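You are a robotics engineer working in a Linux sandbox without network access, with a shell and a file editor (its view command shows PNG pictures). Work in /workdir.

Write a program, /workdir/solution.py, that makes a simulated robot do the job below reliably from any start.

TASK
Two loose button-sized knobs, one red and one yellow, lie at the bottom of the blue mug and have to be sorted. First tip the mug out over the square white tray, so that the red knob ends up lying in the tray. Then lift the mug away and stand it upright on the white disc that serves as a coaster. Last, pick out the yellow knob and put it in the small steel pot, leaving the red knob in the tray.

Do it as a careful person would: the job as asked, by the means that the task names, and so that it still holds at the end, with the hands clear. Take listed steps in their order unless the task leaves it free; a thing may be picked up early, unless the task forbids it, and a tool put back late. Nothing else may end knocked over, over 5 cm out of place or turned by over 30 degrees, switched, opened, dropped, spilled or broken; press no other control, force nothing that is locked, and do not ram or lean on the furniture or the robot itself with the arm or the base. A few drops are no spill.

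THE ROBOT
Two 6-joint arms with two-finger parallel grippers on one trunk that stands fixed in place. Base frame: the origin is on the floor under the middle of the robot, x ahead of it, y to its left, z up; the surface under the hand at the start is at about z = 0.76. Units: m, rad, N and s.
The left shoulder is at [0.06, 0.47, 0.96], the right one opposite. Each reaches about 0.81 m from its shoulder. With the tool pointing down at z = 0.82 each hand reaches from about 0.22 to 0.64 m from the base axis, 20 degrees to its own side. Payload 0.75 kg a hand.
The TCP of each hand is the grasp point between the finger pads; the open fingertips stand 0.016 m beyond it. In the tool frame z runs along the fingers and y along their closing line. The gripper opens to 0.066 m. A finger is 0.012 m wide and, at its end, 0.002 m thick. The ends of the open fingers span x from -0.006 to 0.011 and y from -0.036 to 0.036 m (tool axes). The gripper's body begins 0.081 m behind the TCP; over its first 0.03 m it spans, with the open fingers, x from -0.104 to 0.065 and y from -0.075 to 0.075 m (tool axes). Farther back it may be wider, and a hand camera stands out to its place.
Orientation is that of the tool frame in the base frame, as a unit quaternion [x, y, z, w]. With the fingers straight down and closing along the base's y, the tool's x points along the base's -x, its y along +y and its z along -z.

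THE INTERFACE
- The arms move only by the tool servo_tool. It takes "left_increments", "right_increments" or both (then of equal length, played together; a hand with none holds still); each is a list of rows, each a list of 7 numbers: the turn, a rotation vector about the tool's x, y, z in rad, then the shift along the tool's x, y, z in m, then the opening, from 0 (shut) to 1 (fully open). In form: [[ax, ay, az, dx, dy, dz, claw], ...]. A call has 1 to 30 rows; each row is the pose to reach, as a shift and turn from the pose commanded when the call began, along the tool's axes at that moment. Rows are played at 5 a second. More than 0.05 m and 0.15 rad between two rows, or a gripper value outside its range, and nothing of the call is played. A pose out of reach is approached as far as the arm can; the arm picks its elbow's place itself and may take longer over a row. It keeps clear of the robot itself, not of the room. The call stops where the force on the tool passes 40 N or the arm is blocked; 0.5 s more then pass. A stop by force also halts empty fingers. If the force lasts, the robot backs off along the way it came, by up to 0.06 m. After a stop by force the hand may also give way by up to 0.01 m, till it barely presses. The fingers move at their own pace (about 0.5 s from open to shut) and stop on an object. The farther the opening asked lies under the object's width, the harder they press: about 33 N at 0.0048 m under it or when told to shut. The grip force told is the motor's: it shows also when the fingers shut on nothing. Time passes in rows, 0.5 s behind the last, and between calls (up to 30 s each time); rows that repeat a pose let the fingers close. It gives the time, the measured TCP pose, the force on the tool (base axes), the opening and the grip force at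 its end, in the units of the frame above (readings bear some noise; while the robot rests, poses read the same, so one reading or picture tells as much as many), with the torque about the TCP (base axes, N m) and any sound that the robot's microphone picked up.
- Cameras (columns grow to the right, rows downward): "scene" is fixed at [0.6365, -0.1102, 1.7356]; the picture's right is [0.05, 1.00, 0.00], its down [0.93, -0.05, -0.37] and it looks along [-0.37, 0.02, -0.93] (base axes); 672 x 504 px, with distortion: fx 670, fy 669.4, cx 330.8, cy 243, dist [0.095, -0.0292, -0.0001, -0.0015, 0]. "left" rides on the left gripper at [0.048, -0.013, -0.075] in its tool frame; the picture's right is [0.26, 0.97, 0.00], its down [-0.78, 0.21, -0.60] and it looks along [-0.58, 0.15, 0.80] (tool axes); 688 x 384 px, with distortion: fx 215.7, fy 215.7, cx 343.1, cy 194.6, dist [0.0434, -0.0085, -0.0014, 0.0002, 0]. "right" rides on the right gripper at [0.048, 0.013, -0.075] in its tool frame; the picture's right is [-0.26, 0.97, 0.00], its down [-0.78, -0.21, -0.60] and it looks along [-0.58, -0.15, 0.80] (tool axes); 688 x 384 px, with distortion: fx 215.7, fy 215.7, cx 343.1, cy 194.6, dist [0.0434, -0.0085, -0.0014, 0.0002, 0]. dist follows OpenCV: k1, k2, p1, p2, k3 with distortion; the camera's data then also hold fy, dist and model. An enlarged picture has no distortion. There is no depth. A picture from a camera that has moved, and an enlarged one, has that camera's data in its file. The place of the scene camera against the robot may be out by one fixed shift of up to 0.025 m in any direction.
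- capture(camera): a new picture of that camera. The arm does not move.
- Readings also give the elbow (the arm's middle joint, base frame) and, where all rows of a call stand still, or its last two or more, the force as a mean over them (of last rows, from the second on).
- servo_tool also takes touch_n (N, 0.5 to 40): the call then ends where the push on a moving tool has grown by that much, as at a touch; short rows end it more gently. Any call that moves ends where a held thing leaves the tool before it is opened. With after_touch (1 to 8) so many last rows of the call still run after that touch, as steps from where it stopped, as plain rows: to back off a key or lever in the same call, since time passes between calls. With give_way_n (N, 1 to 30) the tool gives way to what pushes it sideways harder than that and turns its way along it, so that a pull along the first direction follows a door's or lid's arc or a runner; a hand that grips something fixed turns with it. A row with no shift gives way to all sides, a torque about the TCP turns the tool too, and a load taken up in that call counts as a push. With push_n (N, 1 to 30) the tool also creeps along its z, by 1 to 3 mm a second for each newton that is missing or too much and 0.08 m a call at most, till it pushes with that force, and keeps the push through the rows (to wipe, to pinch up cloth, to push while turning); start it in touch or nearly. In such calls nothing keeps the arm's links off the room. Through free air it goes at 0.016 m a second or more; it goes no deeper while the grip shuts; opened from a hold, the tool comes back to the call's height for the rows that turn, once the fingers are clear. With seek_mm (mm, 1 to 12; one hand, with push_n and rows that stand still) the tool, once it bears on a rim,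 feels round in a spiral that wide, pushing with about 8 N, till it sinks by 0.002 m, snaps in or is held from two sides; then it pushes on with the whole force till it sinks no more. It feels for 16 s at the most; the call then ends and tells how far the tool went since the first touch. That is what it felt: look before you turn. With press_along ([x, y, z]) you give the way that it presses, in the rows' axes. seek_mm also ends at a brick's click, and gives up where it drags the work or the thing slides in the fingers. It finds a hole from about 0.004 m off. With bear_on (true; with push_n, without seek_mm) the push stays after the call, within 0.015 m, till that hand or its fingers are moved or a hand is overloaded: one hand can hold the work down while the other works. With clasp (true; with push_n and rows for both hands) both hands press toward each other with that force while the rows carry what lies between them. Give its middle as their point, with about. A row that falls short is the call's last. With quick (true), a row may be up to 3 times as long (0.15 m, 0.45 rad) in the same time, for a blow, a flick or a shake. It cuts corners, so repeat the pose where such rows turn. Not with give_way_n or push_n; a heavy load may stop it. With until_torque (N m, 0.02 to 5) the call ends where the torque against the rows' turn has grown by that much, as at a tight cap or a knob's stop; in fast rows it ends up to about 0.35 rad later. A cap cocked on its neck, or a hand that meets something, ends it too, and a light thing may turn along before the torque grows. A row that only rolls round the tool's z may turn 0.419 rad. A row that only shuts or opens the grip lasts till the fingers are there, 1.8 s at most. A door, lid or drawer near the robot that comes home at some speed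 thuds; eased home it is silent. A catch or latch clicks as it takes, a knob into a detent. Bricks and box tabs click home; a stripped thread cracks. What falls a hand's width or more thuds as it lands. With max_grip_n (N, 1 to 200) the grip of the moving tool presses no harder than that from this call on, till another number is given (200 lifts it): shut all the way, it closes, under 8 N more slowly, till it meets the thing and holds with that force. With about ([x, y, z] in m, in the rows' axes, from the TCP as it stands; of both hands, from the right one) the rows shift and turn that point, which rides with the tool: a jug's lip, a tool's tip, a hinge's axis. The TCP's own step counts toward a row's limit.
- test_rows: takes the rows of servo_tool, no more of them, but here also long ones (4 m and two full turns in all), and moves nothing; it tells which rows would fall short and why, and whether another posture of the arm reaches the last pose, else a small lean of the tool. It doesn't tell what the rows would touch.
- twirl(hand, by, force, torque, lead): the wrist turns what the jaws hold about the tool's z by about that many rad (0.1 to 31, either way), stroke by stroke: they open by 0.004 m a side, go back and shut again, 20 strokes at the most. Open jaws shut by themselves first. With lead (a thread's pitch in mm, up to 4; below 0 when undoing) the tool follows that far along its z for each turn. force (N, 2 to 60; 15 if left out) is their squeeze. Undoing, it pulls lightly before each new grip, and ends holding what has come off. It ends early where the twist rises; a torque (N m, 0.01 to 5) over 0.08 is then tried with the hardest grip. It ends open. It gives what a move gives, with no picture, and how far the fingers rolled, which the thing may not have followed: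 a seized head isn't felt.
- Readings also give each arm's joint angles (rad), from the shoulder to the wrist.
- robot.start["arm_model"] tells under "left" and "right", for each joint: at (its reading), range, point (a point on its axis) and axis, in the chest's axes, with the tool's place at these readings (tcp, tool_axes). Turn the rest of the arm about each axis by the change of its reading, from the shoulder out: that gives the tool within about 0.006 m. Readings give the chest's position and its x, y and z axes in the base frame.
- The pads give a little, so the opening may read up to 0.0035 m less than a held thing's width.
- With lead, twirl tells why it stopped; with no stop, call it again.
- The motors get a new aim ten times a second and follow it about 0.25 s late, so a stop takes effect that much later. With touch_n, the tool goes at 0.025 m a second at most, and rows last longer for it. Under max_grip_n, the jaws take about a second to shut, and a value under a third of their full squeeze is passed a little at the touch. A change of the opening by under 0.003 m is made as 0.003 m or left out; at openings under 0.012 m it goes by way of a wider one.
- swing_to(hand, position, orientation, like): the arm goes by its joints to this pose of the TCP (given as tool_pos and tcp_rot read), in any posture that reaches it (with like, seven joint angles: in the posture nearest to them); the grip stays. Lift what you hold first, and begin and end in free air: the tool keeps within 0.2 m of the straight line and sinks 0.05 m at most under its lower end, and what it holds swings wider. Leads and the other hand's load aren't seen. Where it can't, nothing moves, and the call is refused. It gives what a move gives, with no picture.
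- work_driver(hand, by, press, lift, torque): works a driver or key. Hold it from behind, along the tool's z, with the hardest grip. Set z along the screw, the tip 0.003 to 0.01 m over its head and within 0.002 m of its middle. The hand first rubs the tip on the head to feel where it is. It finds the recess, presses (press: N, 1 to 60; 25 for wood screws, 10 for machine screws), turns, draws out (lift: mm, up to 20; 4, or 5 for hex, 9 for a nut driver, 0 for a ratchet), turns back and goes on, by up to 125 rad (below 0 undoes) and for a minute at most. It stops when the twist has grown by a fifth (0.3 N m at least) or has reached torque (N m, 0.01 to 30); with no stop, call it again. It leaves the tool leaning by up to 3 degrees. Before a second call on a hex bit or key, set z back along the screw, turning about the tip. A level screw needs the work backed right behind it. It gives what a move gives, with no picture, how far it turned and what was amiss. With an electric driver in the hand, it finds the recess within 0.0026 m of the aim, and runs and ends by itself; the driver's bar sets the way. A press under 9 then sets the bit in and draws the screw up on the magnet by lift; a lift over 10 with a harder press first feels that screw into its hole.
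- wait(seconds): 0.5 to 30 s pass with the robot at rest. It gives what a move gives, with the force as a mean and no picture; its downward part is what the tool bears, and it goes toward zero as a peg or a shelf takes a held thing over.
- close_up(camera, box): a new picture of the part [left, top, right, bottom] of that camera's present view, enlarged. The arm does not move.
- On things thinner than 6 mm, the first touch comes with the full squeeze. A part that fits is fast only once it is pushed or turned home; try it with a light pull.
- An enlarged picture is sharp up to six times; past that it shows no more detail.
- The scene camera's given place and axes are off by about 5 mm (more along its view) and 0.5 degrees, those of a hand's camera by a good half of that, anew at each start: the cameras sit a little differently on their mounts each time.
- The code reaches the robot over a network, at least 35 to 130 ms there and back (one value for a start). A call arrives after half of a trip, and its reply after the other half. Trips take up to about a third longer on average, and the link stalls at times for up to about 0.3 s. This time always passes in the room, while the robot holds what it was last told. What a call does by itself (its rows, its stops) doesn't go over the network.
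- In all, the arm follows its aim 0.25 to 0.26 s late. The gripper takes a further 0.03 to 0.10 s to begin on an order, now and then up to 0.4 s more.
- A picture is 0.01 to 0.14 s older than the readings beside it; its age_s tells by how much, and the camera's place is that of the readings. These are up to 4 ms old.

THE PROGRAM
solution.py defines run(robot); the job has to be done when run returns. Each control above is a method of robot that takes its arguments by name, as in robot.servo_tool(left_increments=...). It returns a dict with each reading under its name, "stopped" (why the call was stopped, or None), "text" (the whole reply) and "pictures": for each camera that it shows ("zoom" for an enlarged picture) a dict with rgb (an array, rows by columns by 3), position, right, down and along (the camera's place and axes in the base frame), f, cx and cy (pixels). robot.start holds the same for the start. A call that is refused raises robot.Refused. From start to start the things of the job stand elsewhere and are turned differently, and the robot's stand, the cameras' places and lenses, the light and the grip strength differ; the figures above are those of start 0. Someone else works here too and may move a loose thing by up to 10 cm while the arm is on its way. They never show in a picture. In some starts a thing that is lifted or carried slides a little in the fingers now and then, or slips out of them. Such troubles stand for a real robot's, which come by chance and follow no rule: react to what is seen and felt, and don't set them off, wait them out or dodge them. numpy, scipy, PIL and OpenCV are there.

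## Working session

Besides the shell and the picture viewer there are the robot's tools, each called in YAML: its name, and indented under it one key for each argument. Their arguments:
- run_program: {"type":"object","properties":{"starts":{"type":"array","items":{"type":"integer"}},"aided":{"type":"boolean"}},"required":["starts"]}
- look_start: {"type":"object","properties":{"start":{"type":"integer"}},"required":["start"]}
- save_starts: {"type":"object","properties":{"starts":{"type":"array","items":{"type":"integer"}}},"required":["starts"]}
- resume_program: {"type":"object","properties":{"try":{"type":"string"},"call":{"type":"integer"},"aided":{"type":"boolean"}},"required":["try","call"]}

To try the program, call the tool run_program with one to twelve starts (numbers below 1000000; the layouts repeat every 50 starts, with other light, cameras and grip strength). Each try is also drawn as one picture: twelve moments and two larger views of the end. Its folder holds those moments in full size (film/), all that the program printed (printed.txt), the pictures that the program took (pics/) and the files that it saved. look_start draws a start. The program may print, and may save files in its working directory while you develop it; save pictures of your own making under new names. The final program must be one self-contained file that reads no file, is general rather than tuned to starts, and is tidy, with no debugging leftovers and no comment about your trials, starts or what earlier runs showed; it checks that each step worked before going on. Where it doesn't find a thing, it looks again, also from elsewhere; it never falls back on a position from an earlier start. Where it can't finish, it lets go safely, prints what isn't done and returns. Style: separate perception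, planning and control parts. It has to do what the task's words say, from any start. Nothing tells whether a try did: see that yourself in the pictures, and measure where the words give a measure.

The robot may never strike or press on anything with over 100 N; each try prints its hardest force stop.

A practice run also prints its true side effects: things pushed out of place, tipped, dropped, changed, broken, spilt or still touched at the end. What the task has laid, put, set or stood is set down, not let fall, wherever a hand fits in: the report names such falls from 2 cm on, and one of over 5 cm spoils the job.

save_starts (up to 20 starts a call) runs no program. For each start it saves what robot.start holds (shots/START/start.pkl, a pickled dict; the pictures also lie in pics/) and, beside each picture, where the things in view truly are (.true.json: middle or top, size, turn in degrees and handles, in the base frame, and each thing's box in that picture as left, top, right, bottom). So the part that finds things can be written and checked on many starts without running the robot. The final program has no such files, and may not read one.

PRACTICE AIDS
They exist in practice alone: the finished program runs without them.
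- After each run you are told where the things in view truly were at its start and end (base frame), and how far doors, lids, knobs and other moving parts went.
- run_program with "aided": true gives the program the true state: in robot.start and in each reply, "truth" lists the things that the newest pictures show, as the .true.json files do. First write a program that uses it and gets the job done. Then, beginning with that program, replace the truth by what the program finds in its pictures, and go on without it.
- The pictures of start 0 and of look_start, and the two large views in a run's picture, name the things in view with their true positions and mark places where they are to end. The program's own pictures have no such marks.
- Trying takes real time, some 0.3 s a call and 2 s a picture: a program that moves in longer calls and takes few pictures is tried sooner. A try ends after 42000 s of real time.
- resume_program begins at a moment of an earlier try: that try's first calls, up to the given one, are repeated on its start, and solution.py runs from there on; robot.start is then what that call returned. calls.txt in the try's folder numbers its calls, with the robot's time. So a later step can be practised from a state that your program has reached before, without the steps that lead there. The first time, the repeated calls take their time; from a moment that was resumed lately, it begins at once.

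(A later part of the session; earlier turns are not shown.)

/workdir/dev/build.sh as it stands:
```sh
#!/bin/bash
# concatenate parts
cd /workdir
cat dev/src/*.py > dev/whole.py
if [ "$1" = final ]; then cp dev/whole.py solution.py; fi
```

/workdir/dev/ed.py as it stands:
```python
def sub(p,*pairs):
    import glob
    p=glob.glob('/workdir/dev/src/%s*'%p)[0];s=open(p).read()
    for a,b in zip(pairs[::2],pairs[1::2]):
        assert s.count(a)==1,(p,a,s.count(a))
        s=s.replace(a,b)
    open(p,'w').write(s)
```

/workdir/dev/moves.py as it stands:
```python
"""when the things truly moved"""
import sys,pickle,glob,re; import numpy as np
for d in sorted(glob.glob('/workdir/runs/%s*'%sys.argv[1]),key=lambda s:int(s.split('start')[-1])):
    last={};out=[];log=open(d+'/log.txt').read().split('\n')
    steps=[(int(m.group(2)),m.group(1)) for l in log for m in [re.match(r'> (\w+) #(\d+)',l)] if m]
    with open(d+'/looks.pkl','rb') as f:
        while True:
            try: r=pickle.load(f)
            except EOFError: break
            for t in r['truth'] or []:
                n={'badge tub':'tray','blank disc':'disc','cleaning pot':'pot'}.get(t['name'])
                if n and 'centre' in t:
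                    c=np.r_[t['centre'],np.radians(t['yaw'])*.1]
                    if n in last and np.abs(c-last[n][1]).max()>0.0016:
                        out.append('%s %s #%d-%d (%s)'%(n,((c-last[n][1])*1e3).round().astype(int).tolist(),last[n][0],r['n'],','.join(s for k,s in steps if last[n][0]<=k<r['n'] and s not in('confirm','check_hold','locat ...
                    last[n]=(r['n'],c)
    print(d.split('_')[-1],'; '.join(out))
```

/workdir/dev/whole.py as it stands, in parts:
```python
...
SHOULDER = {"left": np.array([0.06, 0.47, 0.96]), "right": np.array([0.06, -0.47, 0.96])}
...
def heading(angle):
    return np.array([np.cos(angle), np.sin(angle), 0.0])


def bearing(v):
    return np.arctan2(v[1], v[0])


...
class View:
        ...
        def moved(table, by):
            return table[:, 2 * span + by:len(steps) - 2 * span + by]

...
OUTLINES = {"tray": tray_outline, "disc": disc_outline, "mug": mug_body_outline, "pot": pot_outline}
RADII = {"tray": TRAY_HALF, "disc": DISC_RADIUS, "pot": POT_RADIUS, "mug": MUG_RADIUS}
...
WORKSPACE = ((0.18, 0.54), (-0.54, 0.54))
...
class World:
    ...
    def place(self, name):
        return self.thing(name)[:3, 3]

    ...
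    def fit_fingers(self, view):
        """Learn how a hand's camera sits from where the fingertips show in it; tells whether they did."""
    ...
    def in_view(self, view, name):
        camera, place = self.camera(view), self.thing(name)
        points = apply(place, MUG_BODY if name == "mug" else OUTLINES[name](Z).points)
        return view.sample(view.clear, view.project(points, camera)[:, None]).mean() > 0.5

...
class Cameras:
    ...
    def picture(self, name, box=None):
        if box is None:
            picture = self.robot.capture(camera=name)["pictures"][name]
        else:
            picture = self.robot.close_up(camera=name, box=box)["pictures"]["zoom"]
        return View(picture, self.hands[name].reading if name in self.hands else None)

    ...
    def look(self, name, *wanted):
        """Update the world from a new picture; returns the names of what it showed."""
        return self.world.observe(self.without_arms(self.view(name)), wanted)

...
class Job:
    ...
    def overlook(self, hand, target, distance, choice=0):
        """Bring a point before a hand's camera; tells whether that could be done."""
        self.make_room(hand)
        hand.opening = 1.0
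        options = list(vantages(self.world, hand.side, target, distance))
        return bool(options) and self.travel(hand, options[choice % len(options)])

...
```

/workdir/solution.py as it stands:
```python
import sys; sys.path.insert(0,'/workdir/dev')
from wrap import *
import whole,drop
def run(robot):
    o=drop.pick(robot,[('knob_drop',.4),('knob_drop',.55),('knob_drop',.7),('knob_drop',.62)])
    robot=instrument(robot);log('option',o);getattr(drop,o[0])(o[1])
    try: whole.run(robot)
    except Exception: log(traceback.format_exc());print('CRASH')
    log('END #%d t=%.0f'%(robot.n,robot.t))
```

View /tmp/m.png

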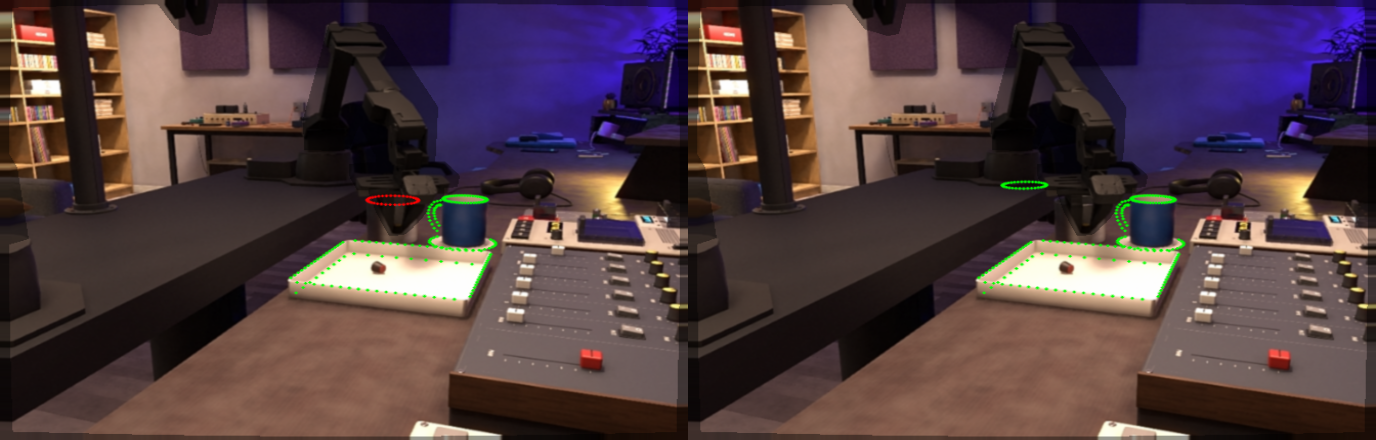

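```bash
cd /workdir && cat dev/ed.py
python3 - <<'E'
import sys; sys.path.insert(0,'/workdir/dev')
from ed import sub
sub('b_','''        others = [other for other in self.known - {name} if {name, other} not in ({"mug", "tray"}, {"mug", "disc"})]
        return all(np.hypot(*(place[:2] - self.place(other)[:2])) > 0.75 * (RADII[name] + RADII[other]) for other in others)
''','''        others = [other for other in self.known - {name} if {name, other} not in ({"mug", "tray"}, {"mug", "disc"})]
        return (all(low < value < high for value, (low, high) in zip(place, WORKSPACE))
                and all(np.hypot(*(place[:2] - self.place(other)[:2])) > 0.75 * (RADII[name] + RADII[other]) for other in others))
''','''        area = nearby if name in self.known and len(self.witnesses[name]) > 1 else WORKSPACE
        if name == "pot" and "disc" in self.known:
            # The disc's edge would pass for the pot's rim.
            view = copy.deepcopy(view)
''','''        area = nearby if self.confirmed(name) else WORKSPACE
        # Other curved edges can pass for the pot's rim, above all the disc's.
        if name == "pot" and self.confirmed(name) and not self.in_view(view, name):
            return False
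        if name == "pot" and "disc" in self.known:
            view = copy.deepcopy(view)
''','''    def in_tray(self, point):
''','''    def confirmed(self, name):
        """Whether two cameras have seen a thing at its present place."""
        return name in self.known and len(self.witnesses[name]) > 1

    def in_tray(self, point):
''')
sub('e_','''        return [name for name in OUTLINES if len(self.world.witnesses[name]) < 2]
''','''        return [name for name in OUTLINES if not self.world.confirmed(name)]
''','''        """Make sure, with the first of these cameras that sees it, that a thing hasn't been moved."""
        before = self.world.place(name)
        any(name in self.cameras.look(camera, name) for camera in cameras)
''','''        """Make sure, with as many of these cameras as it takes, that a thing hasn't been moved."""
        before = self.world.place(name)
        for camera in cameras:
            if name in self.cameras.look(camera, name) and self.world.confirmed(name):
                break
''')
E
dev/build.sh; python3 dev/replay.py 033_start69 183 184 | tail -5; ls runs/033_start105/pics | head -30; for d in runs/0[23]*; do python3 dev/moves.py $(basename $d) 2>/dev/null; done | cut -c1-200 | grep -v '^start[0-9]* *$' | tail -70
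```

```text
def sub(p,*pairs):
    import glob
    p=glob.glob('/workdir/dev/src/%s*'%p)[0];s=open(p).read()
    for a,b in zip(pairs[::2],pairs[1::2]):
        assert s.count(a)==1,(p,a,s.count(a))
        s=s.replace(a,b)
    open(p,'w').write(s)
183 scene ['disc', 'mug', 'tray']  tray  -7.3   2.7   0.1° disc  -7.6   1.8 pot  -6.9   1.3 mug  -7.4   4.7  88.7°
184 scene ['disc', 'mug', 'tray']  tray  -7.3   2.9   0.1° disc  -7.4   1.0 pot  -6.9   1.3 mug  -7.6   4.8  88.7°
000_left.json
000_left.png
000_right.json
000_right.png
000_scene.json
000_scene.png
003_scene.json
003_scene.png
004_right.json
004_right.png
005_left.json
005_left.png
008_right.json
008_right.png
010_left.json
010_left.png
011_scene.json
011_scene.png
012_scene.json
012_scene.png
016_left.json
016_left.png
017_scene.json
017_scene.png
019_left.json
019_left.png
020_scene.json
020_scene.png
022_left.json
022_left.png
start3 disc [2, -2, 0, -2] #69-78 (leave_mug); tray [-6, -2, 0, -2] #92-99 (); pot [-1, -2, 0, 0] #103-110 (release_knob,count_knobs)
start4 pot [-13, 20, 0, 0] #64-69 (recover,tip_mug,hold_mug); disc [4, 1, 0, -2] #71-74 (); pot [40, 77, 0, 40] #71-74 (); pot [0, 8, 0, 0] #74-85 (rest_mug,hold_mug); pot [2, 30, 0, 21] #87-89 (); po
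start5 tray [-2, -5, 0, 0] #100-112 (); pot [1, -2, 0, 0] #119-127 (release_knob,count_knobs)
start7 pot [-2, -2, 0, 2] #115-123 (release_knob,count_knobs)
start8 tray [-2, 5, 0, -2] #93-100 ()
start9 disc [2, -1, 0, 0] #76-85 (leave_mug)
start10 tray [2, 18, 0, 7] #25-30 (recover,leave_mug,tip_mug,hold_mug,take_mug)
start11 disc [3, -1, 0, 0] #70-78 (leave_mug)
start14 tray [-2, -2, 0, 0] #52-56 (recover,leave_mug,tip_mug,hold_mug,take_mug)
start15 tray [-1, -4, 0, 2] #90-100 (); pot [-77, 49, 366, 49] #106-114 (release_knob,count_knobs); pot [100, -66, -155, -37] #120-122 (holds_knob); pot [4, 14, 20, 59] #124-126 (); pot [-16, -19, 20,
start16 disc [4, -2, 0, 0] #70-78 (leave_mug)
start17 disc [2, -1, 0, 0] #91-100 (leave_mug)
start18 pot [0, 0, 0, -2] #101-109 (release_knob,count_knobs)
start19 tray [-1, -7, 0, -2] #98-107 ()
start10 tray [2, 18, 0, 7] #25-30 (recover,leave_mug,tip_mug,hold_mug,take_mug)
start11 disc [3, -1, 0, 0] #70-78 (leave_mug)
start14 tray [-2, -2, 0, 0] #52-56 (recover,leave_mug,tip_mug,hold_mug,take_mug)
start15 tray [-1, -4, 0, 2] #90-100 (); pot [-77, 49, 366, 49] #106-114 (release_knob,count_knobs); pot [100, -66, -155, -37] #120-122 (holds_knob); pot [4, 14, 20, 59] #124-126 (); pot [-16, -19, 20,
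start16 disc [4, -2, 0, 0] #70-78 (leave_mug)
start17 disc [2, -1, 0, 0] #91-100 (leave_mug)
start18 pot [0, 0, 0, -2] #101-109 (release_knob,count_knobs)
start19 tray [-1, -7, 0, -2] #98-107 ()
start54 disc [2, -1, 0, 0] #67-76 (leave_mug); tray [-2, -1, 0, 0] #106-112 (); tray [-1, 2, 0, 0] #116-124 (lay_knob,release_knob,count_knobs); tray [1, -8, 0, 0] #159-168 (); tray [-2, -6, 0, 2] #20
start15 tray [1, -5, 0, -2] #99-107 ()
start54 disc [2, -1, 0, 0] #67-76 (leave_mug)
start50 disc [4, -1, 0, 0] #71-79 (leave_mug); tray [0, 7, 0, -2] #122-127 ()
start53 tray [3, 0, 0, 0] #75-81 (recover,leave_mug)
start55 tray [0, -7, 0, 0] #51-59 (recover,leave_mug)
start56 tray [7, 0, 0, 0] #52-58 (recover,leave_mug)
start57 tray [-13, -77, 0, -2] #29-39 (leave_mug,take_mug); tray [3, 0, 0, 0] #97-107 (); pot [0, -1, 0, -2] #149-160 (leave_in_pot,release_knob,count_knobs)
start58 tray [8, -5, 0, -2] #54-62 (recover,leave_mug)
start59 tray [-1, -2, 0, 0] #51-61 (rest_mug,recover,leave_mug)
start52 tray [-1, -10, 0, 2] #56-68 (recover,leave_mug,tip_mug,hold_mug,recover_mug)
start53 tray [3, -1, 0, 0] #54-61 (recover,leave_mug,tip_mug,hold_mug,recover_mug)
start59 tray [-3, 0, 0, 0] #54-61 (recover,leave_mug,tip_mug,hold_mug,recover_mug); disc [0, -2, 0, 0] #184-192 (leave_mug); tray [-2, -2, 0, -2] #213-221 ()
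start60 tray [-1, -3, 0, 0] #57-70 (rest_mug,recover,leave_mug,rest_mug,hold_mug,recover_mug)
start52 tray [1, 2, 0, 0] #28-37 (leave_mug,take_mug); tray [0, -4, 0, 0] #55-64 (recover,leave_mug,tip_mug,hold_mug,recover_mug)
start59 tray [0, -3, 0, 0] #54-61 (recover,leave_mug,tip_mug,hold_mug,recover_mug); disc [0, -2, 0, 0] #119-127 (leave_mug)
start61 disc [0, -2, 0, 0] #117-125 (leave_mug)
start62 disc [8, -4, 0, -2] #72-80 (leave_mug); disc [-13, 1, 0, -19] #91-98 (lift_mug); pot [-1, 0, 0, 2] #141-153 (leave_in_pot,release_knob,count_knobs)
start63 disc [12, -6, 0, -2] #73-81 (leave_mug)
start64 pot [0, -2, 0, 0] #102-110 (leave_in_pot,release_knob,count_knobs)
start52 tray [-6, -21, 0, -3] #23-33 (lift_mug,set_mug_aside); disc [2, -2, 0, 0] #80-88 (leave_mug)
start14 tray [-1, -4, 0, 0] #10-24 (lift_mug,set_mug_aside); disc [4, -1, 0, 0] #73-81 (leave_mug)
start53 tray [0, -2, 0, 0] #8-16 (lift_mug,set_mug_aside)
start54 tray [2, -1, 0, 0] #28-36 ()
start101 disc [2, -1, 0, 0] #68-76 (leave_mug)
start65 tray [-1, -3, 0, 0] #109-119 (recover,sort_knobs,count_knobs)
start66 disc [2, -1, 0, 0] #69-78 (leave_mug); disc [0, -1, 0, 2] #154-162 (leave_mug)
start67 pot [0, -2, 0, -2] #190-197 (leave_in_pot,release_knob,count_knobs)
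start68 disc [1, -4, 0, 0] #165-173 (leave_mug)
start69 disc [1, -2, 0, 0] #67-75 (leave_mug)
start65 tray [1, 1, 0, 2] #105-111 (); disc [2, 1, 0, 0] #196-206 (recover,sort_knobs,count_knobs)
start69 disc [0, -2, 0, 0] #74-83 (leave_mug); pot [-57, 94, 0, -42] #184-186 ()
```

```bash
cd /workdir && cat dev/wrap.py | head -120; python3 - <<'E'
import cv2,numpy as np
ims=[cv2.imread('/workdir/runs/033_start105/pics/%03d_left.png'%n) for n in (16,19,22)]
cv2.imwrite('/tmp/m.png',np.vstack([cv2.resize(i[150:384,100:600],None,fx=2,fy=2,interpolation=cv2.INTER_CUBIC) for i in ims[:2]]))
E
```

```text
"""dev-only logging wrapper round the robot and the job"""
import sys,copy,pickle,builtins,time,traceback,functools; sys.path.insert(0,'/workdir/dev')
import whole
from whole import *
from t_world import truths,err
np.set_printoptions(precision=3,suppress=True,linewidth=200)
def log(*a):
    with open('log.txt','a') as f: builtins.print(*a,file=f)
class Spy:
    def __init__(s,robot): s.r=robot;s.start=robot.start;s.n=0;s.t=0;s.truth=None;s.Refused=robot.Refused
    def __getattr__(s,name):
        f=getattr(s.r,name)
        def call(**k):
            r=f(**k);s.n+=1;s.t=r.get('time',s.t)
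            if name in('capture','close_up'): s.truth=r.get('truth')
            else:
                s.force={k:np.linalg.norm(r[k+'_force']) for k in('left','right')}
                extra=[l[:230] for l in r['text'].split('\n') if not l.startswith(('left_','right_','chest','time','right joints allow','left joints allow','stops so far'))]
                if extra or r['stopped']: log('   !! #%d t=%.1f'%(s.n,s.t),r['stopped'],extra)
            return r
        return call
def brief(truth):
    o=''
    for t in truth or []:
        if 'centre' in t and t['name'] in('mug','spare knob'): o+=' | %s %.3f %.3f %.3f t%d y%d'%(t['name'][-4:],*t['centre'],t['tilt'],t['yaw'])
    return o
def instrument(robot,keep=False):
    spy=Spy(robot);views=[]
    def wrapm(cls,name,after):
        f=getattr(cls,name)
        @functools.wraps(f)
        def g(self,*a,**k):
            t0=time.process_time()
            if cls is whole.Job: log('> %s #%d t=%.1f'%(name,spy.n,spy.t),*[getattr(x,'side',x) for x in a if isinstance(x,(str,whole.Hand))])
            r=f(self,*a,**k)
            if after: after(self,a,k,r,time.process_time()-t0)
            return r
        setattr(cls,name,g)
    for n,f in list(vars(whole.Job).items()):
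        if callable(f) and not isinstance(f,staticmethod) and not n.startswith('_') and n not in('travel','way','others','unconfirmed','nearer_hand','pinches','mug_grip','mug_is_on_disc','colours_are_clear','make_room','park','overlook','spot_knobs','work'): wrapm(whole.Job,n,None)
    def moved(h,goal,tag,r):
        e=twist_between(goal,h.tool)
        log('   %s %s #%d %s at'%(h.side[0],tag,spy.n,'' if r else 'FAILED'),goal[:3,3],'err',(e[3:]*1e3).round(1),'%.1f°'%np.degrees(np.linalg.norm(e[:3])),'q',h.reading.joints.round(1),'w %.1f F %.0f'%(h.reading.width*1e3,spy.force[h.side]))
    depth=[0];st=whole.Hand.settle
    def settle(h,goal,*a,**k):
        depth[0]+=1;n=spy.n;r=st(h,goal,*a,**k);depth[0]-=1
        if spy.n>n: moved(h,goal,'settle x%d'%(spy.n-n),r)
        return r
    whole.Hand.settle=settle
    wrapm(whole.Hand,'follow',lambda h,a,k,r,dt: depth[0] or moved(h,a[0][-1],'follow',r))
    wrapm(whole.Hand,'grip',lambda h,a,k,r,dt: log('   grip %.3f -> %.4f'%(a[0],r)))
    def looked(W,a,k,r,dt):
        v=a[0];log('   look #%d'%spy.n,v.reading.side if v.reading else 'scene',list(a[1]) if len(a)>1 else '','->',','.join(sorted(r)),'|',err(W,truths(spy.truth or [])),brief(spy.truth))
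    wrapm(whole.World,'observe',looked)
    vi=whole.View.__init__
    def vinit(v,picture,reading=None):
        vi(v,picture,reading);v.picture=picture
    whole.View.__init__=vinit
    ob=whole.World.observe
    def observe(W,v,wanted=()):
        dump('look',v,W,wanted=list(wanted))
        return ob(W,v,wanted)
    whole.World.observe=observe
    def dump(tag,v,W,**k):
        pic=dict(v.picture);pic['rgb']=cv2.imencode('.png',pic['rgb'])[1]
        with open('looks.pkl','ab') as f: pickle.dump(dict(tag=tag,n=spy.n,picture=pic,reading=v.reading and tuple(v.reading),clear=cv2.imencode('.png',v.clear)[1],world=copy.deepcopy({**W.__dict__,'knobs':[(k.place,k.yellowness) for k in W.knobs]}),truth=spy.truth,**k),f)
    spy.dump=dump
    fk=whole.find_knobs
    def find_knobs(v,cam,area):
        dump('knob',v,spy.world,area=tuple(area));r=fk(v,cam,area)
        log('   knobs #%d'%spy.n,v.reading.side if v.reading else 'scene','->',*['%s t%d y%d'%(k.centre,np.degrees(np.arccos(k.place[2,2])),k.yellowness) for k in r],brief([t for t in spy.truth or [] if t['name']!='mug']));return r
    whole.find_knobs=find_knobs
    hm=whole.held_mug
    def held_mug(v,cam,grip):
        dump('held',v,spy.world,grip=grip);r=hm(v,cam,grip)
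        log('   held #%d'%spy.n,None if r is None else 'depth %.1f'%((.095-r[2,3])*1e3)+' turn %s'%np.degrees(turn_vector((inverse(grip)@r)[:3,:3])).round(1),brief(spy.truth));return r
    whole.held_mug=held_mug
    wi=whole.World.__init__
    def winit(W): wi(W);spy.world=W
    whole.World.__init__=winit
    said=Counter()
    def say(*a):
        log('PRINT #%d t=%.0f'%(spy.n,spy.t),*a);said[a[0]]+=1
        if said[a[0]]>2 and a[0].startswith('Try'): raise whole.Failure('dev: looping')
    whole.print=say
    wrapm(whole.World,'fit_fingers',lambda W,a,k,r,dt: log('   fingers #%d'%spy.n,a[0].reading.side,r,(W.state[W.slots[a[0].reading.side,'mount']]*1e3).round(1)))
    hc=whole.Job.held_colour
    def held_colour(j,h): r=hc(j,h);log('   held colour %.0f'%r,[round(k.yellowness) for k in j.world.knobs]);return r
    whole.Job.held_colour=held_colour
    return spy
```

View /tmp/m.png

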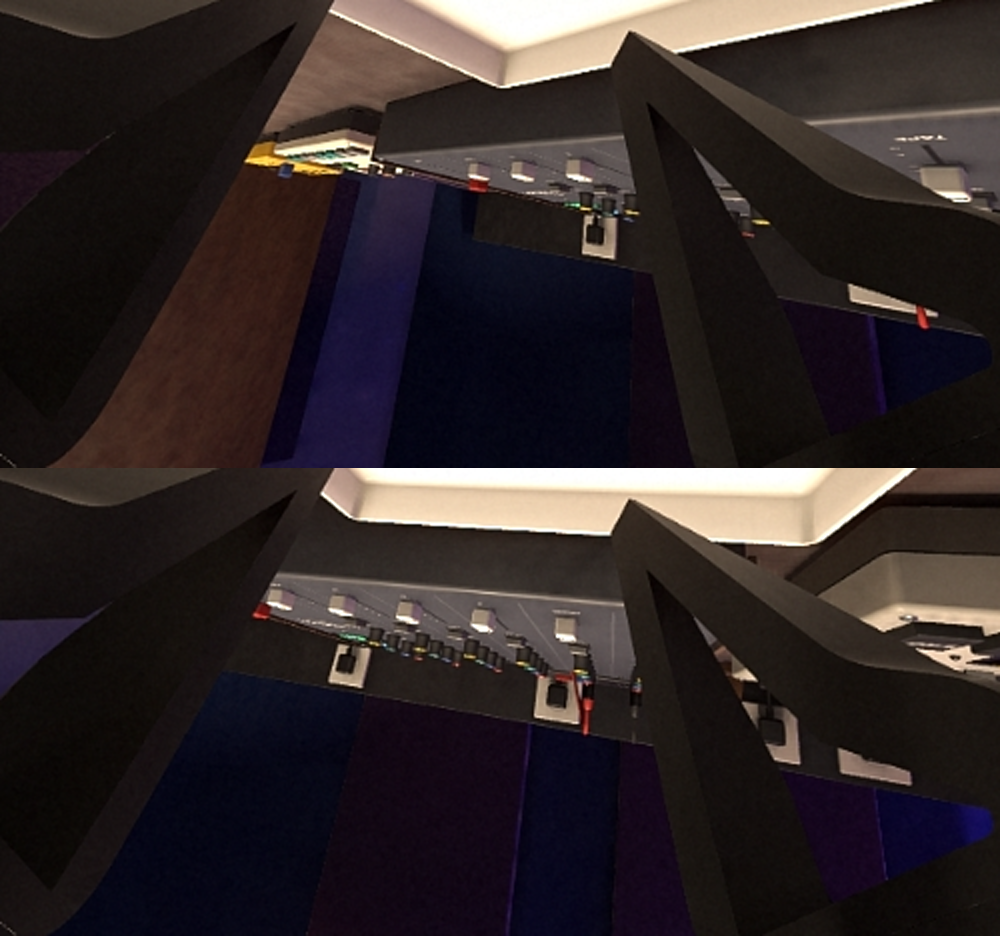

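```bash
cd /workdir && python3 - <<'E'
import sys; sys.path.insert(0,'/workdir/dev')
from ed import sub
sub('e_','''            if self.overlook(hand, self.world.place("tray"), 0.15, choice) and self.world.fit_fingers(self.cameras.picture(hand.side)):
                return
''','''            tray = self.world.place("tray")
            target = tray + 0.05 * heading(bearing(SHOULDER[hand.side] - tray))
            if self.overlook(hand, target, 0.15, choice) and self.world.fit_fingers(self.cameras.picture(hand.side)):
                return
''')
E
dev/build.sh; cat dev/drv.py; cp dev/drv.py solution.py; cat dev/sum.sh
```

```text
import sys; sys.path.insert(0,'/workdir/dev')
from wrap import *
import whole
def run(robot):
    robot=instrument(robot)
    try: whole.run(robot)
    except Exception: log(traceback.format_exc());print('CRASH')
    log('END #%d t=%.0f'%(robot.n,robot.t))
#!/bin/bash
# sum.sh RUN : setbacks, stops, last knob sightings
for d in $(ls -d /workdir/runs/$1* | sort -V); do echo "== ${d##*/} $(tail -1 $d/log.txt) maxF $(grep -oE ' F [0-9]+' $d/log.txt | cut -c4- | sort -n | tail -1) | $(grep -oE '^> (shift_knob|drag_knob|show_knob|lay_knob|raise_mug|swivel_mug|ask_for_new_grip)' $d/log.txt | cut -c3- | tr '\n' ' ')"
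grep -E '^(PRINT|Traceback|[A-Za-z]*Error)|!!' $d/log.txt | grep -v "heard: thud'\]$" | sed -E 's/ +/ /g; s/; the commanded pose is now.*//' | cut -c1-150 | head -${2:-8}; done
```

run_program:
  starts: [105,106,107,108,109,110,111,112]
  aided: true

```text
start 105: the program ran to its end; ended at 221 s after 145 calls; force stops 0; side effects: none; picture: runs/034_start105/film.png
truly, at the start (base frame, m): mug middle [0.334, -0.342, 0.807], turned -79.0 degrees; badge tub middle [0.377, -0.121, 0.775], turned -3.0 degrees; spare knob middle [0.328, -0.313, 0.775], turned -79.0 degrees; badge tub top [0.377, -0.121, 0.763], turned -3.0 degrees; blank disc middle [0.415, 0.156, 0.761], turned 5.0 degrees; spare knob middle [0.332, -0.335, 0.775], turned -79.0 degrees; cleaning pot middle [0.273, 0.186, 0.803], turned 5.0 degrees; cassette recorder stop key middle [0.53, 0.043, 0.819], slid to -0.0 (shut 0.0, open 0.003); cassette recorder forward key middle [0.53, 0.074, 0.819], slid to -0.0 (shut 0.0, open 0.003); cassette recorder rewind key middle [0.53, 0.105, 0.819], slid to -0.0 (shut 0.0, open 0.003); cassette recorder play key middle [0.53, 0.136, 0.819], slid to -0.0 (shut 0.0, open 0.003); mixer sixth channel fader middle [0.554, -0.335, 0.829], slid to 0.0 (shut 0.0, open 0.066); cassette recorder record key middle [0.53, 0.167, 0.819], slid to -0.0 (shut 0.0, open 0.003); cassette recorder level knob middle [0.583, 0.049, 0.825], turned to 135.0 degrees (shut 0.0, open 270.0); mixer fifth channel fader middle [0.554, -0.281, 0.829], slid to 0.0 (shut 0.0, open 0.066); mixer first channel fader middle [0.587, -0.065, 0.829], slid to 0.033 (shut 0.0, open 0.066)
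truly, at the end (base frame, m): mug middle [0.415, 0.169, 0.809], turned 88.0 degrees; badge tub middle [0.377, -0.121, 0.775], turned -3.0 degrees; spare knob middle [0.414, -0.02, 0.773], turned 85.0 degrees; badge tub top [0.377, -0.121, 0.763], turned -3.0 degrees; blank disc middle [0.415, 0.156, 0.761], turned 5.0 degrees; spare knob middle [0.255, 0.21, 0.772], turned 14.0 degrees; cleaning pot middle [0.273, 0.186, 0.803], turned 5.0 degrees
truly, parts that move: cassette recorder stop key slides from 0 (shut) to 3 (open) mm: -0 at the start, -0 to -0 on the way, -0 at the end; cassette recorder forward key slides from 0 (shut) to 3 (open) mm: -0 at the start, -0 to -0 on the way, -0 at the end; cassette recorder rewind key slides from 0 (shut) to 3 (open) mm: -0 at the start, -0 to -0 on the way, -0 at the end; cassette recorder play key slides from 0 (shut) to 3 (open) mm: -0 at the start, -0 to -0 on the way, -0 at the end; mixer sixth channel fader slides from 0 (shut) to 66 (open) mm: 0 at the start, 0 to 0 on the way, 0 at the end; cassette recorder record key slides from 0 (shut) to 3 (open) mm: -0 at the start, -0 to -0 on the way, -0 at the end; cassette recorder level knob turns from 0 (shut) to 270 (open) degrees: 135 at the start, 135 to 135 on the way, 135 at the end; mixer fifth channel fader slides from 0 (shut) to 66 (open) mm: 0 at the start, 0 to 0 on the way, 0 at the end

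start 106: the program ran to its end; ended at 278 s after 158 calls; force stops 0; side effects: none; picture: runs/034_start106/film.png
truly, at the start (base frame, m): mug middle [0.353, -0.292, 0.807], turned 55.0 degrees; badge tub middle [0.371, -0.072, 0.775], turned 92.0 degrees; spare knob middle [0.337, -0.316, 0.775], turned 55.0 degrees; badge tub top [0.371, -0.072, 0.763], turned 92.0 degrees; blank disc middle [0.43, 0.17, 0.761], turned -90.0 degrees; spare knob middle [0.349, -0.298, 0.775], turned 55.0 degrees; cleaning pot middle [0.31, 0.291, 0.803], turned -168.0 degrees; mixer sixth channel fader middle [0.554, -0.285, 0.829], slid to 0.0 (shut 0.0, open 0.066); mixer fifth channel fader middle [0.554, -0.231, 0.829], slid to 0.0 (shut 0.0, open 0.066); mixer fourth channel fader middle [0.554, -0.177, 0.829], slid to 0.0 (shut 0.0, open 0.066); mixer main fader middle [0.62, -0.368, 0.829], slid to 0.066 (shut 0.0, open 0.066); cassette recorder stop key middle [0.53, 0.093, 0.819], slid to -0.0 (shut 0.0, open 0.003); drum machine first step key middle [0.529, -0.496, 0.808], slid to -0.0 (shut 0.0, open 0.003); cassette recorder forward key middle [0.53, 0.124, 0.819], slid to -0.0 (shut 0.0, open 0.003); mixer third channel fader middle [0.554, -0.123, 0.829], slid to 0.0 (shut 0.0, open 0.066); mixer second channel fader middle [0.554, -0.069, 0.829], slid to 0.0 (shut 0.0, open 0.066)
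truly, at the end (base frame, m): mug middle [0.413, 0.168, 0.809], turned -176.0 degrees; badge tub middle [0.371, -0.072, 0.775], turned 92.0 degrees; spare knob middle [0.276, -0.095, 0.772], turned 69.0 degrees; badge tub top [0.371, -0.072, 0.763], turned 92.0 degrees; blank disc middle [0.431, 0.17, 0.761], turned -90.0 degrees; spare knob middle [0.308, 0.284, 0.772], turned 79.0 degrees; cleaning pot middle [0.308, 0.29, 0.803], turned -169.0 degrees
truly, parts that move: mixer sixth channel fader slides from 0 (shut) to 66 (open) mm: 0 at the start, 0 to 0 on the way, 0 at the end; mixer fifth channel fader slides from 0 (shut) to 66 (open) mm: 0 at the start, 0 to 0 on the way, 0 at the end; mixer fourth channel fader slides from 0 (shut) to 66 (open) mm: 0 at the start, 0 to 0 on the way, 0 at the end; mixer main fader slides from 0 (shut) to 66 (open) mm: 66 at the start, 66 to 66 on the way, 66 at the end; cassette recorder stop key slides from 0 (shut) to 3 (open) mm: -0 at the start, -0 to -0 on the way, -0 at the end; drum machine first step key slides from 0 (shut) to 3 (open) mm: -0 at the start, -0 to -0 on the way, -0 at the end; cassette recorder forward key slides from 0 (shut) to 3 (open) mm: -0 at the start, -0 to -0 on the way, -0 at the end; mixer third channel fader slides from 0 (shut) to 66 (open) mm: 0 at the start, 0 to 0 on the way, 0 at the end

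start 107: the program ran to its end; ended at 231 s after 148 calls; force stops 0; side effects: none; picture: runs/034_start107/film.png
truly, at the start (base frame, m): mug middle [0.362, -0.306, 0.807], turned -78.0 degrees; badge tub middle [0.367, -0.096, 0.775], turned 89.0 degrees; spare knob middle [0.356, -0.277, 0.775], turned -78.0 degrees; badge tub top [0.367, -0.096, 0.763], turned 89.0 degrees; blank disc middle [0.43, 0.17, 0.761], turned -90.0 degrees; spare knob middle [0.36, -0.299, 0.775], turned -78.0 degrees; cleaning pot middle [0.333, 0.298, 0.803], turned 28.0 degrees; mixer sixth channel fader middle [0.554, -0.285, 0.829], slid to 0.0 (shut 0.0, open 0.066); mixer fifth channel fader middle [0.554, -0.231, 0.829], slid to 0.0 (shut 0.0, open 0.066); mixer fourth channel fader middle [0.554, -0.177, 0.829], slid to 0.0 (shut 0.0, open 0.066); cassette recorder stop key middle [0.53, 0.093, 0.819], slid to -0.0 (shut 0.0, open 0.003); cassette recorder forward key middle [0.53, 0.124, 0.819], slid to -0.0 (shut 0.0, open 0.003); cassette recorder rewind key middle [0.53, 0.155, 0.819], slid to -0.0 (shut 0.0, open 0.003); mixer main fader middle [0.62, -0.368, 0.829], slid to 0.066 (shut 0.0, open 0.066); mixer third channel fader middle [0.554, -0.123, 0.829], slid to 0.0 (shut 0.0, open 0.066); cassette recorder play key middle [0.53, 0.186, 0.819], slid to -0.0 (shut 0.0, open 0.003)
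truly, at the end (base frame, m): mug middle [0.425, 0.18, 0.809], turned 117.0 degrees; badge tub middle [0.367, -0.096, 0.775], turned 89.0 degrees; spare knob middle [0.359, -0.154, 0.773], turned 83.0 degrees; badge tub top [0.367, -0.096, 0.763], turned 89.0 degrees; blank disc middle [0.43, 0.169, 0.761], turned -90.0 degrees; spare knob middle [0.333, 0.294, 0.773], turned -161.0 degrees; cleaning pot middle [0.333, 0.298, 0.803], turned 28.0 degrees
truly, parts that move: mixer sixth channel fader slides from 0 (shut) to 66 (open) mm: 0 at the start, 0 to 0 on the way, 0 at the end; mixer fifth channel fader slides from 0 (shut) to 66 (open) mm: 0 at the start, 0 to 0 on the way, 0 at the end; mixer fourth channel fader slides from 0 (shut) to 66 (open) mm: 0 at the start, 0 to 0 on the way, 0 at the end; cassette recorder stop key slides from 0 (shut) to 3 (open) mm: -0 at the start, -0 to -0 on the way, -0 at the end; cassette recorder forward key slides from 0 (shut) to 3 (open) mm: -0 at the start, -0 to -0 on the way, -0 at the end; cassette recorder rewind key slides from 0 (shut) to 3 (open) mm: -0 at the start, -0 to -0 on the way, -0 at the end; mixer main fader slides from 0 (shut) to 66 (open) mm: 66 at the start, 66 to 66 on the way, 66 at the end; mixer third channel fader slides from 0 (shut) to 66 (open) mm: 0 at the start, 0 to 0 on the way, 0 at the end

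start 108: the program ran to its end; ended at 225 s after 143 calls; force stops 0; side effects: none; picture: runs/034_start108/film.png
truly, at the start (base frame, m): mug middle [0.448, -0.277, 0.807], turned -148.0 degrees; badge tub middle [0.348, -0.047, 0.775], turned -71.0 degrees; spare knob middle [0.472, -0.262, 0.775], turned -148.0 degrees; badge tub top [0.348, -0.047, 0.763], turned -71.0 degrees; blank disc middle [0.43, 0.22, 0.761], turned -90.0 degrees; spare knob middle [0.454, -0.274, 0.775], turned -148.0 degrees; cleaning pot middle [0.293, 0.218, 0.803], turned -98.0 degrees; cassette recorder stop key middle [0.53, 0.143, 0.819], slid to -0.0 (shut 0.0, open 0.003); cassette recorder forward key middle [0.53, 0.174, 0.819], slid to -0.0 (shut 0.0, open 0.003); cassette recorder rewind key middle [0.53, 0.205, 0.819], slid to -0.0 (shut 0.0, open 0.003); mixer second channel fader middle [0.554, -0.019, 0.829], slid to 0.0 (shut 0.0, open 0.066); mixer first channel fader middle [0.587, 0.035, 0.829], slid to 0.033 (shut 0.0, open 0.066); cassette recorder play key middle [0.53, 0.236, 0.819], slid to -0.0 (shut 0.0, open 0.003); cassette recorder level knob middle [0.583, 0.149, 0.825], turned to 135.0 degrees (shut 0.0, open 270.0); mixer third channel fader middle [0.554, -0.073, 0.829], slid to 0.0 (shut 0.0, open 0.066); cassette recorder record key middle [0.53, 0.267, 0.819], slid to -0.0 (shut 0.0, open 0.003)
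truly, at the end (base frame, m): mug middle [0.432, 0.225, 0.809], turned 113.0 degrees; badge tub middle [0.351, -0.038, 0.775], turned -70.0 degrees; spare knob middle [0.325, 0.032, 0.772], turned -44.0 degrees; badge tub top [0.351, -0.038, 0.763], turned -70.0 degrees; blank disc middle [0.431, 0.22, 0.761], turned -90.0 degrees; spare knob middle [0.278, 0.228, 0.773], turned -134.0 degrees; cleaning pot middle [0.293, 0.217, 0.803], turned -98.0 degrees
truly, parts that move: cassette recorder stop key slides from 0 (shut) to 3 (open) mm: -0 at the start, -0 to -0 on the way, -0 at the end; cassette recorder forward key slides from 0 (shut) to 3 (open) mm: -0 at the start, -0 to -0 on the way, -0 at the end; cassette recorder rewind key slides from 0 (shut) to 3 (open) mm: -0 at the start, -0 to -0 on the way, -0 at the end; mixer second channel fader slides from 0 (shut) to 66 (open) mm: 0 at the start, 0 to 0 on the way, 0 at the end; mixer first channel fader slides from 0 (shut) to 66 (open) mm: 33 at the start, 33 to 33 on the way, 33 at the end; cassette recorder play key slides from 0 (shut) to 3 (open) mm: -0 at the start, -0 to -0 on the way, -0 at the end; cassette recorder level knob turns from 0 (shut) to 270 (open) degrees: 135 at the start, 135 to 135 on the way, 135 at the end; mixer third channel fader slides from 0 (shut) to 66 (open) mm: 0 at the start, 0 to 0 on the way, 0 at the end

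start 109: the program ran to its end; ended at 204 s after 135 calls; force stops 0; side effects: none; picture: runs/034_start109/film.png
truly, at the start (base frame, m): mug middle [0.462, -0.265, 0.807], turned -103.0 degrees; badge tub middle [0.359, -0.031, 0.775], turned -2.0 degrees; spare knob middle [0.468, -0.236, 0.775], turned -103.0 degrees; badge tub top [0.359, -0.031, 0.763], turned -2.0 degrees; blank disc middle [0.43, 0.22, 0.761], turned -90.0 degrees; spare knob middle [0.463, -0.258, 0.775], turned -103.0 degrees; cleaning pot middle [0.306, 0.251, 0.803], turned -156.0 degrees; mixer sixth channel fader middle [0.554, -0.235, 0.829], slid to 0.0 (shut 0.0, open 0.066); mixer fifth channel fader middle [0.554, -0.181, 0.829], slid to 0.0 (shut 0.0, open 0.066); cassette recorder stop key middle [0.53, 0.143, 0.819], slid to -0.0 (shut 0.0, open 0.003); mixer fourth channel fader middle [0.554, -0.127, 0.829], slid to 0.0 (shut 0.0, open 0.066); cassette recorder forward key middle [0.53, 0.174, 0.819], slid to -0.0 (shut 0.0, open 0.003); cassette recorder rewind key middle [0.53, 0.205, 0.819], slid to -0.0 (shut 0.0, open 0.003); cassette recorder play key middle [0.53, 0.236, 0.819], slid to -0.0 (shut 0.0, open 0.003); mixer third channel fader middle [0.554, -0.073, 0.829], slid to 0.0 (shut 0.0, open 0.066); mixer second channel fader middle [0.554, -0.019, 0.829], slid to 0.0 (shut 0.0, open 0.066)
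truly, at the end (base frame, m): mug middle [0.428, 0.232, 0.809], turned 94.0 degrees; badge tub middle [0.359, -0.031, 0.775], turned -2.0 degrees; spare knob middle [0.313, 0.076, 0.773], turned -35.0 degrees; badge tub top [0.359, -0.031, 0.763], turned -2.0 degrees; blank disc middle [0.431, 0.22, 0.761], turned -90.0 degrees; spare knob middle [0.303, 0.25, 0.773], turned -85.0 degrees; cleaning pot middle [0.306, 0.251, 0.803], turned -156.0 degrees
truly, parts that move: mixer sixth channel fader slides from 0 (shut) to 66 (open) mm: 0 at the start, 0 to 0 on the way, 0 at the end; mixer fifth channel fader slides from 0 (shut) to 66 (open) mm: 0 at the start, 0 to 0 on the way, 0 at the end; cassette recorder stop key slides from 0 (shut) to 3 (open) mm: -0 at the start, -0 to -0 on the way, -0 at the end; mixer fourth channel fader slides from 0 (shut) to 66 (open) mm: 0 at the start, 0 to 0 on the way, 0 at the end; cassette recorder forward key slides from 0 (shut) to 3 (open) mm: -0 at the start, -0 to -0 on the way, -0 at the end; cassette recorder rewind key slides from 0 (shut) to 3 (open) mm: -0 at the start, -0 to -0 on the way, -0 at the end; cassette recorder play key slides from 0 (shut) to 3 (open) mm: -0 at the start, -0 to -0 on the way, -0 at the end; mixer third channel fader slides from 0 (shut) to 66 (open) mm: 0 at the start, 0 to 0 on the way, 0 at the end

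start 110: the program ran to its end; ended at 208 s after 136 calls; force stops 0; side effects: none; picture: runs/034_start110/film.png
truly, at the start (base frame, m): mug middle [0.382, -0.313, 0.807], turned 87.0 degrees; badge tub middle [0.356, -0.048, 0.775], turned 83.0 degrees; spare knob middle [0.381, -0.342, 0.775], turned 88.0 degrees; badge tub top [0.356, -0.048, 0.763], turned 83.0 degrees; blank disc middle [0.419, 0.176, 0.761], turned 177.0 degrees; spare knob middle [0.381, -0.32, 0.775], turned 88.0 degrees; cleaning pot middle [0.289, 0.312, 0.803], turned 72.0 degrees; cassette recorder stop key middle [0.53, 0.093, 0.819], slid to -0.0 (shut 0.0, open 0.003); cassette recorder forward key middle [0.53, 0.124, 0.819], slid to -0.0 (shut 0.0, open 0.003); cassette recorder rewind key middle [0.53, 0.155, 0.819], slid to -0.0 (shut 0.0, open 0.003); cassette recorder play key middle [0.53, 0.186, 0.819], slid to -0.0 (shut 0.0, open 0.003); cassette recorder record key middle [0.53, 0.217, 0.819], slid to -0.0 (shut 0.0, open 0.003); mixer second channel fader middle [0.554, -0.069, 0.829], slid to 0.0 (shut 0.0, open 0.066); cassette recorder level knob middle [0.583, 0.099, 0.825], turned to 135.0 degrees (shut 0.0, open 270.0); mixer first channel fader middle [0.587, -0.015, 0.829], slid to 0.033 (shut 0.0, open 0.066); mixer third channel fader middle [0.554, -0.123, 0.829], slid to 0.0 (shut 0.0, open 0.066)
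truly, at the end (base frame, m): mug middle [0.407, 0.182, 0.809], turned 149.0 degrees; badge tub middle [0.363, -0.019, 0.775], turned 83.0 degrees; spare knob middle [0.392, -0.021, 0.772], turned -159.0 degrees; badge tub top [0.363, -0.019, 0.763], turned 83.0 degrees; blank disc middle [0.419, 0.176, 0.761], turned 177.0 degrees; spare knob middle [0.286, 0.31, 0.773], turned -85.0 degrees; cleaning pot middle [0.289, 0.312, 0.803], turned 72.0 degrees
truly, parts that move: cassette recorder stop key slides from 0 (shut) to 3 (open) mm: -0 at the start, -0 to -0 on the way, -0 at the end; cassette recorder forward key slides from 0 (shut) to 3 (open) mm: -0 at the start, -0 to -0 on the way, -0 at the end; cassette recorder rewind key slides from 0 (shut) to 3 (open) mm: -0 at the start, -0 to -0 on the way, -0 at the end; cassette recorder play key slides from 0 (shut) to 3 (open) mm: -0 at the start, -0 to -0 on the way, -0 at the end; cassette recorder record key slides from 0 (shut) to 3 (open) mm: -0 at the start, -0 to -0 on the way, -0 at the end; mixer second channel fader slides from 0 (shut) to 66 (open) mm: 0 at the start, 0 to 0 on the way, 0 at the end; cassette recorder level knob turns from 0 (shut) to 270 (open) degrees: 135 at the start, 135 to 135 on the way, 135 at the end; mixer first channel fader slides from 0 (shut) to 66 (open) mm: 33 at the start, 33 to 33 on the way, 33 at the end

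start 111: the program ran to its end; ended at 224 s after 144 calls; force stops 0; side effects: none; picture: runs/034_start111/film.png
truly, at the start (base frame, m): mug middle [0.476, -0.367, 0.807], turned 54.0 degrees; badge tub middle [0.42, -0.04, 0.775], turned -90.0 degrees; spare knob middle [0.46, -0.39, 0.775], turned 54.0 degrees; badge tub top [0.42, -0.04, 0.763], turned -90.0 degrees; blank disc middle [0.48, 0.17, 0.761], turned -90.0 degrees; spare knob middle [0.472, -0.372, 0.775], turned 54.0 degrees; cleaning pot middle [0.366, 0.314, 0.803], turned -156.0 degrees; cassette recorder stop key middle [0.58, 0.093, 0.819], slid to -0.0 (shut 0.0, open 0.003); cassette recorder forward key middle [0.58, 0.124, 0.819], slid to -0.0 (shut 0.0, open 0.003); cassette recorder rewind key middle [0.58, 0.155, 0.819], slid to -0.0 (shut 0.0, open 0.003); mixer second channel fader middle [0.604, -0.069, 0.829], slid to 0.0 (shut 0.0, open 0.066); cassette recorder play key middle [0.58, 0.186, 0.819], slid to -0.0 (shut 0.0, open 0.003); mixer first channel fader middle [0.637, -0.015, 0.829], slid to 0.033 (shut 0.0, open 0.066); cassette recorder level knob middle [0.633, 0.099, 0.825], turned to 135.0 degrees (shut 0.0, open 270.0); mixer third channel fader middle [0.604, -0.123, 0.829], slid to 0.0 (shut 0.0, open 0.066); mixer fifth channel fader middle [0.604, -0.231, 0.829], slid to 0.0 (shut 0.0, open 0.066)
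truly, at the end (base frame, m): mug middle [0.484, 0.181, 0.809], turned 77.0 degrees; badge tub middle [0.416, -0.129, 0.775], turned -90.0 degrees; spare knob middle [0.392, -0.052, 0.772], turned 172.0 degrees; badge tub top [0.416, -0.129, 0.763], turned -90.0 degrees; blank disc middle [0.481, 0.169, 0.761], turned -90.0 degrees; spare knob middle [0.396, 0.322, 0.773], turned 107.0 degrees; cleaning pot middle [0.366, 0.314, 0.803], turned -156.0 degrees
truly, parts that move: cassette recorder stop key slides from 0 (shut) to 3 (open) mm: -0 at the start, -0 to -0 on the way, -0 at the end; cassette recorder forward key slides from 0 (shut) to 3 (open) mm: -0 at the start, -0 to -0 on the way, -0 at the end; cassette recorder rewind key slides from 0 (shut) to 3 (open) mm: -0 at the start, -0 to -0 on the way, -0 at the end; mixer second channel fader slides from 0 (shut) to 66 (open) mm: 0 at the start, 0 to 0 on the way, 0 at the end; cassette recorder play key slides from 0 (shut) to 3 (open) mm: -0 at the start, -0 to -0 on the way, -0 at the end; mixer first channel fader slides from 0 (shut) to 66 (open) mm: 33 at the start, 33 to 33 on the way, 33 at the end; cassette recorder level knob turns from 0 (shut) to 270 (open) degrees: 135 at the start, 135 to 135 on the way, 135 at the end; mixer third channel fader slides from 0 (shut) to 66 (open) mm: 0 at the start, 0 to 0 on the way, 0 at the end

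start 112: the program ran to its end; ended at 220 s after 136 calls; force stops 0; side effects: none; picture: runs/034_start112/film.png
truly, at the start (base frame, m): mug middle [0.487, -0.237, 0.807], turned -175.0 degrees; badge tub middle [0.39, -0.047, 0.775], turned 174.0 degrees; spare knob middle [0.516, -0.234, 0.775], turned -175.0 degrees; badge tub top [0.39, -0.047, 0.763], turned 174.0 degrees; blank disc middle [0.48, 0.17, 0.761], turned -90.0 degrees; cleaning pot middle [0.334, 0.188, 0.803], turned -149.0 degrees; cassette recorder forward key middle [0.58, 0.124, 0.819], slid to -0.0 (shut 0.0, open 0.003); cassette recorder stop key middle [0.58, 0.093, 0.819], slid to -0.0 (shut 0.0, open 0.003); cassette recorder rewind key middle [0.58, 0.155, 0.819], slid to -0.0 (shut 0.0, open 0.003); cassette recorder play key middle [0.58, 0.186, 0.819], slid to -0.0 (shut 0.0, open 0.003); cassette recorder record key middle [0.58, 0.217, 0.819], slid to -0.0 (shut 0.0, open 0.003); mixer fifth channel fader middle [0.604, -0.231, 0.829], slid to 0.0 (shut 0.0, open 0.066); mixer sixth channel fader middle [0.604, -0.285, 0.829], slid to 0.0 (shut 0.0, open 0.066); mixer fourth channel fader middle [0.604, -0.177, 0.829], slid to 0.0 (shut 0.0, open 0.066); mixer third channel fader middle [0.604, -0.123, 0.829], slid to 0.0 (shut 0.0, open 0.066); cassette recorder level knob middle [0.633, 0.099, 0.825], turned to 135.0 degrees (shut 0.0, open 270.0)
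truly, at the end (base frame, m): mug middle [0.491, 0.154, 0.809], turned -63.0 degrees; badge tub middle [0.391, -0.046, 0.775], turned 174.0 degrees; spare knob middle [0.279, -0.089, 0.773], turned -3.0 degrees; badge tub top [0.391, -0.046, 0.763], turned 174.0 degrees; blank disc middle [0.481, 0.168, 0.761], turned -90.0 degrees; spare knob middle [0.331, 0.19, 0.773], turned -175.0 degrees; cleaning pot middle [0.334, 0.188, 0.803], turned -149.0 degrees
truly, parts that move: cassette recorder forward key slides from 0 (shut) to 3 (open) mm: -0 at the start, -0 to -0 on the way, -0 at the end; cassette recorder stop key slides from 0 (shut) to 3 (open) mm: -0 at the start, -0 to -0 on the way, -0 at the end; cassette recorder rewind key slides from 0 (shut) to 3 (open) mm: -0 at the start, -0 to -0 on the way, -0 at the end; cassette recorder play key slides from 0 (shut) to 3 (open) mm: -0 at the start, -0 to -0 on the way, -0 at the end; cassette recorder record key slides from 0 (shut) to 3 (open) mm: -0 at the start, -0 to -0 on the way, -0 at the end; mixer fifth channel fader slides from 0 (shut) to 66 (open) mm: 0 at the start, 0 to 0 on the way, 0 at the end; mixer sixth channel fader slides from 0 (shut) to 66 (open) mm: 0 at the start, 0 to 0 on the way, 0 at the end; mixer fourth channel fader slides from 0 (shut) to 66 (open) mm: 0 at the start, 0 to 0 on the way, 0 at the end
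```

```bash
cd /workdir; dev/sum.sh 034; python3 dev/moves.py 034 | cut -c1-220; grep -hE 'fingers #|held colour' runs/034_*/log.txt | sed -E 's/ +/ /g' | head -30
```

```text
== 034_start105 END #145 t=221 maxF 35 | 
== 034_start106 END #158 t=278 maxF 31 | show_knob 
== 034_start107 END #148 t=231 maxF 30 | shift_knob lay_knob 
== 034_start108 END #143 t=225 maxF 37 | 
== 034_start109 END #135 t=204 maxF 33 | 
== 034_start110 END #136 t=208 maxF 31 | 
== 034_start111 END #144 t=224 maxF 36 | 
== 034_start112 END #136 t=220 maxF 28 | 
start105 
start106 pot [-2, -1, 0, -2] #138-146 (leave_in_pot,release_knob,count_knobs)
start107 
start108 tray [3, 9, 0, 2] #108-119 ()
start109 
start110 tray [7, 29, 0, 0] #11-15 (calibrate)
start111 tray [-4, -89, 0, 0] #11-15 (calibrate)
start112 disc [1, -2, 0, 0] #76-84 (leave_mug)
 fingers #14 left True [ 0.4 -0.1 -3.6 -1.6 0.6 1.2]
 fingers #18 right True [-1.4 -1.7 3.9 1.9 1.8 -7. ]
 fingers #14 left True [ 0.4 -2.7 -0.9 -3.9 1. 1.4]
 fingers #18 right True [-1.1 -2.6 4.2 1.1 0.3 -3.3]
 held colour 183 [0]
 fingers #14 left True [ 0.4 -0. -1.1 1.2 1.2 -0.5]
 fingers #18 right True [ 0.5 -1.8 -1. 3.5 0.5 -2. ]
 fingers #14 left True [ 0. -0.9 -1.1 -2.9 2.9 0.9]
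 fingers #18 right True [ 0.2 0.8 -0.6 2.1 2.7 -1.6]
 fingers #14 left True [-1. -1. -0.5 6. 2.7 -5.5]
 fingers #18 right True [-3.9 -1.8 3.6 1.7 4. -1.8]
 fingers #14 left True [-1.8 0.4 1.8 3.1 0.5 -1.7]
 fingers #19 right True [ 1. -2.6 0.2 -3.3 -0.2 0.2]
 fingers #14 left True [-0.1 -0.6 -1.4 -0.2 -3.9 -1.1]
 fingers #19 right True [-1. -0.1 -1.4 0.5 3.2 0.8]
 fingers #14 left True [-1.3 -1.4 1.4 -1. -0. -3.3]
 fingers #18 right True [ 0.1 -0.8 -0.6 0.8 1.5 -0.2]
```

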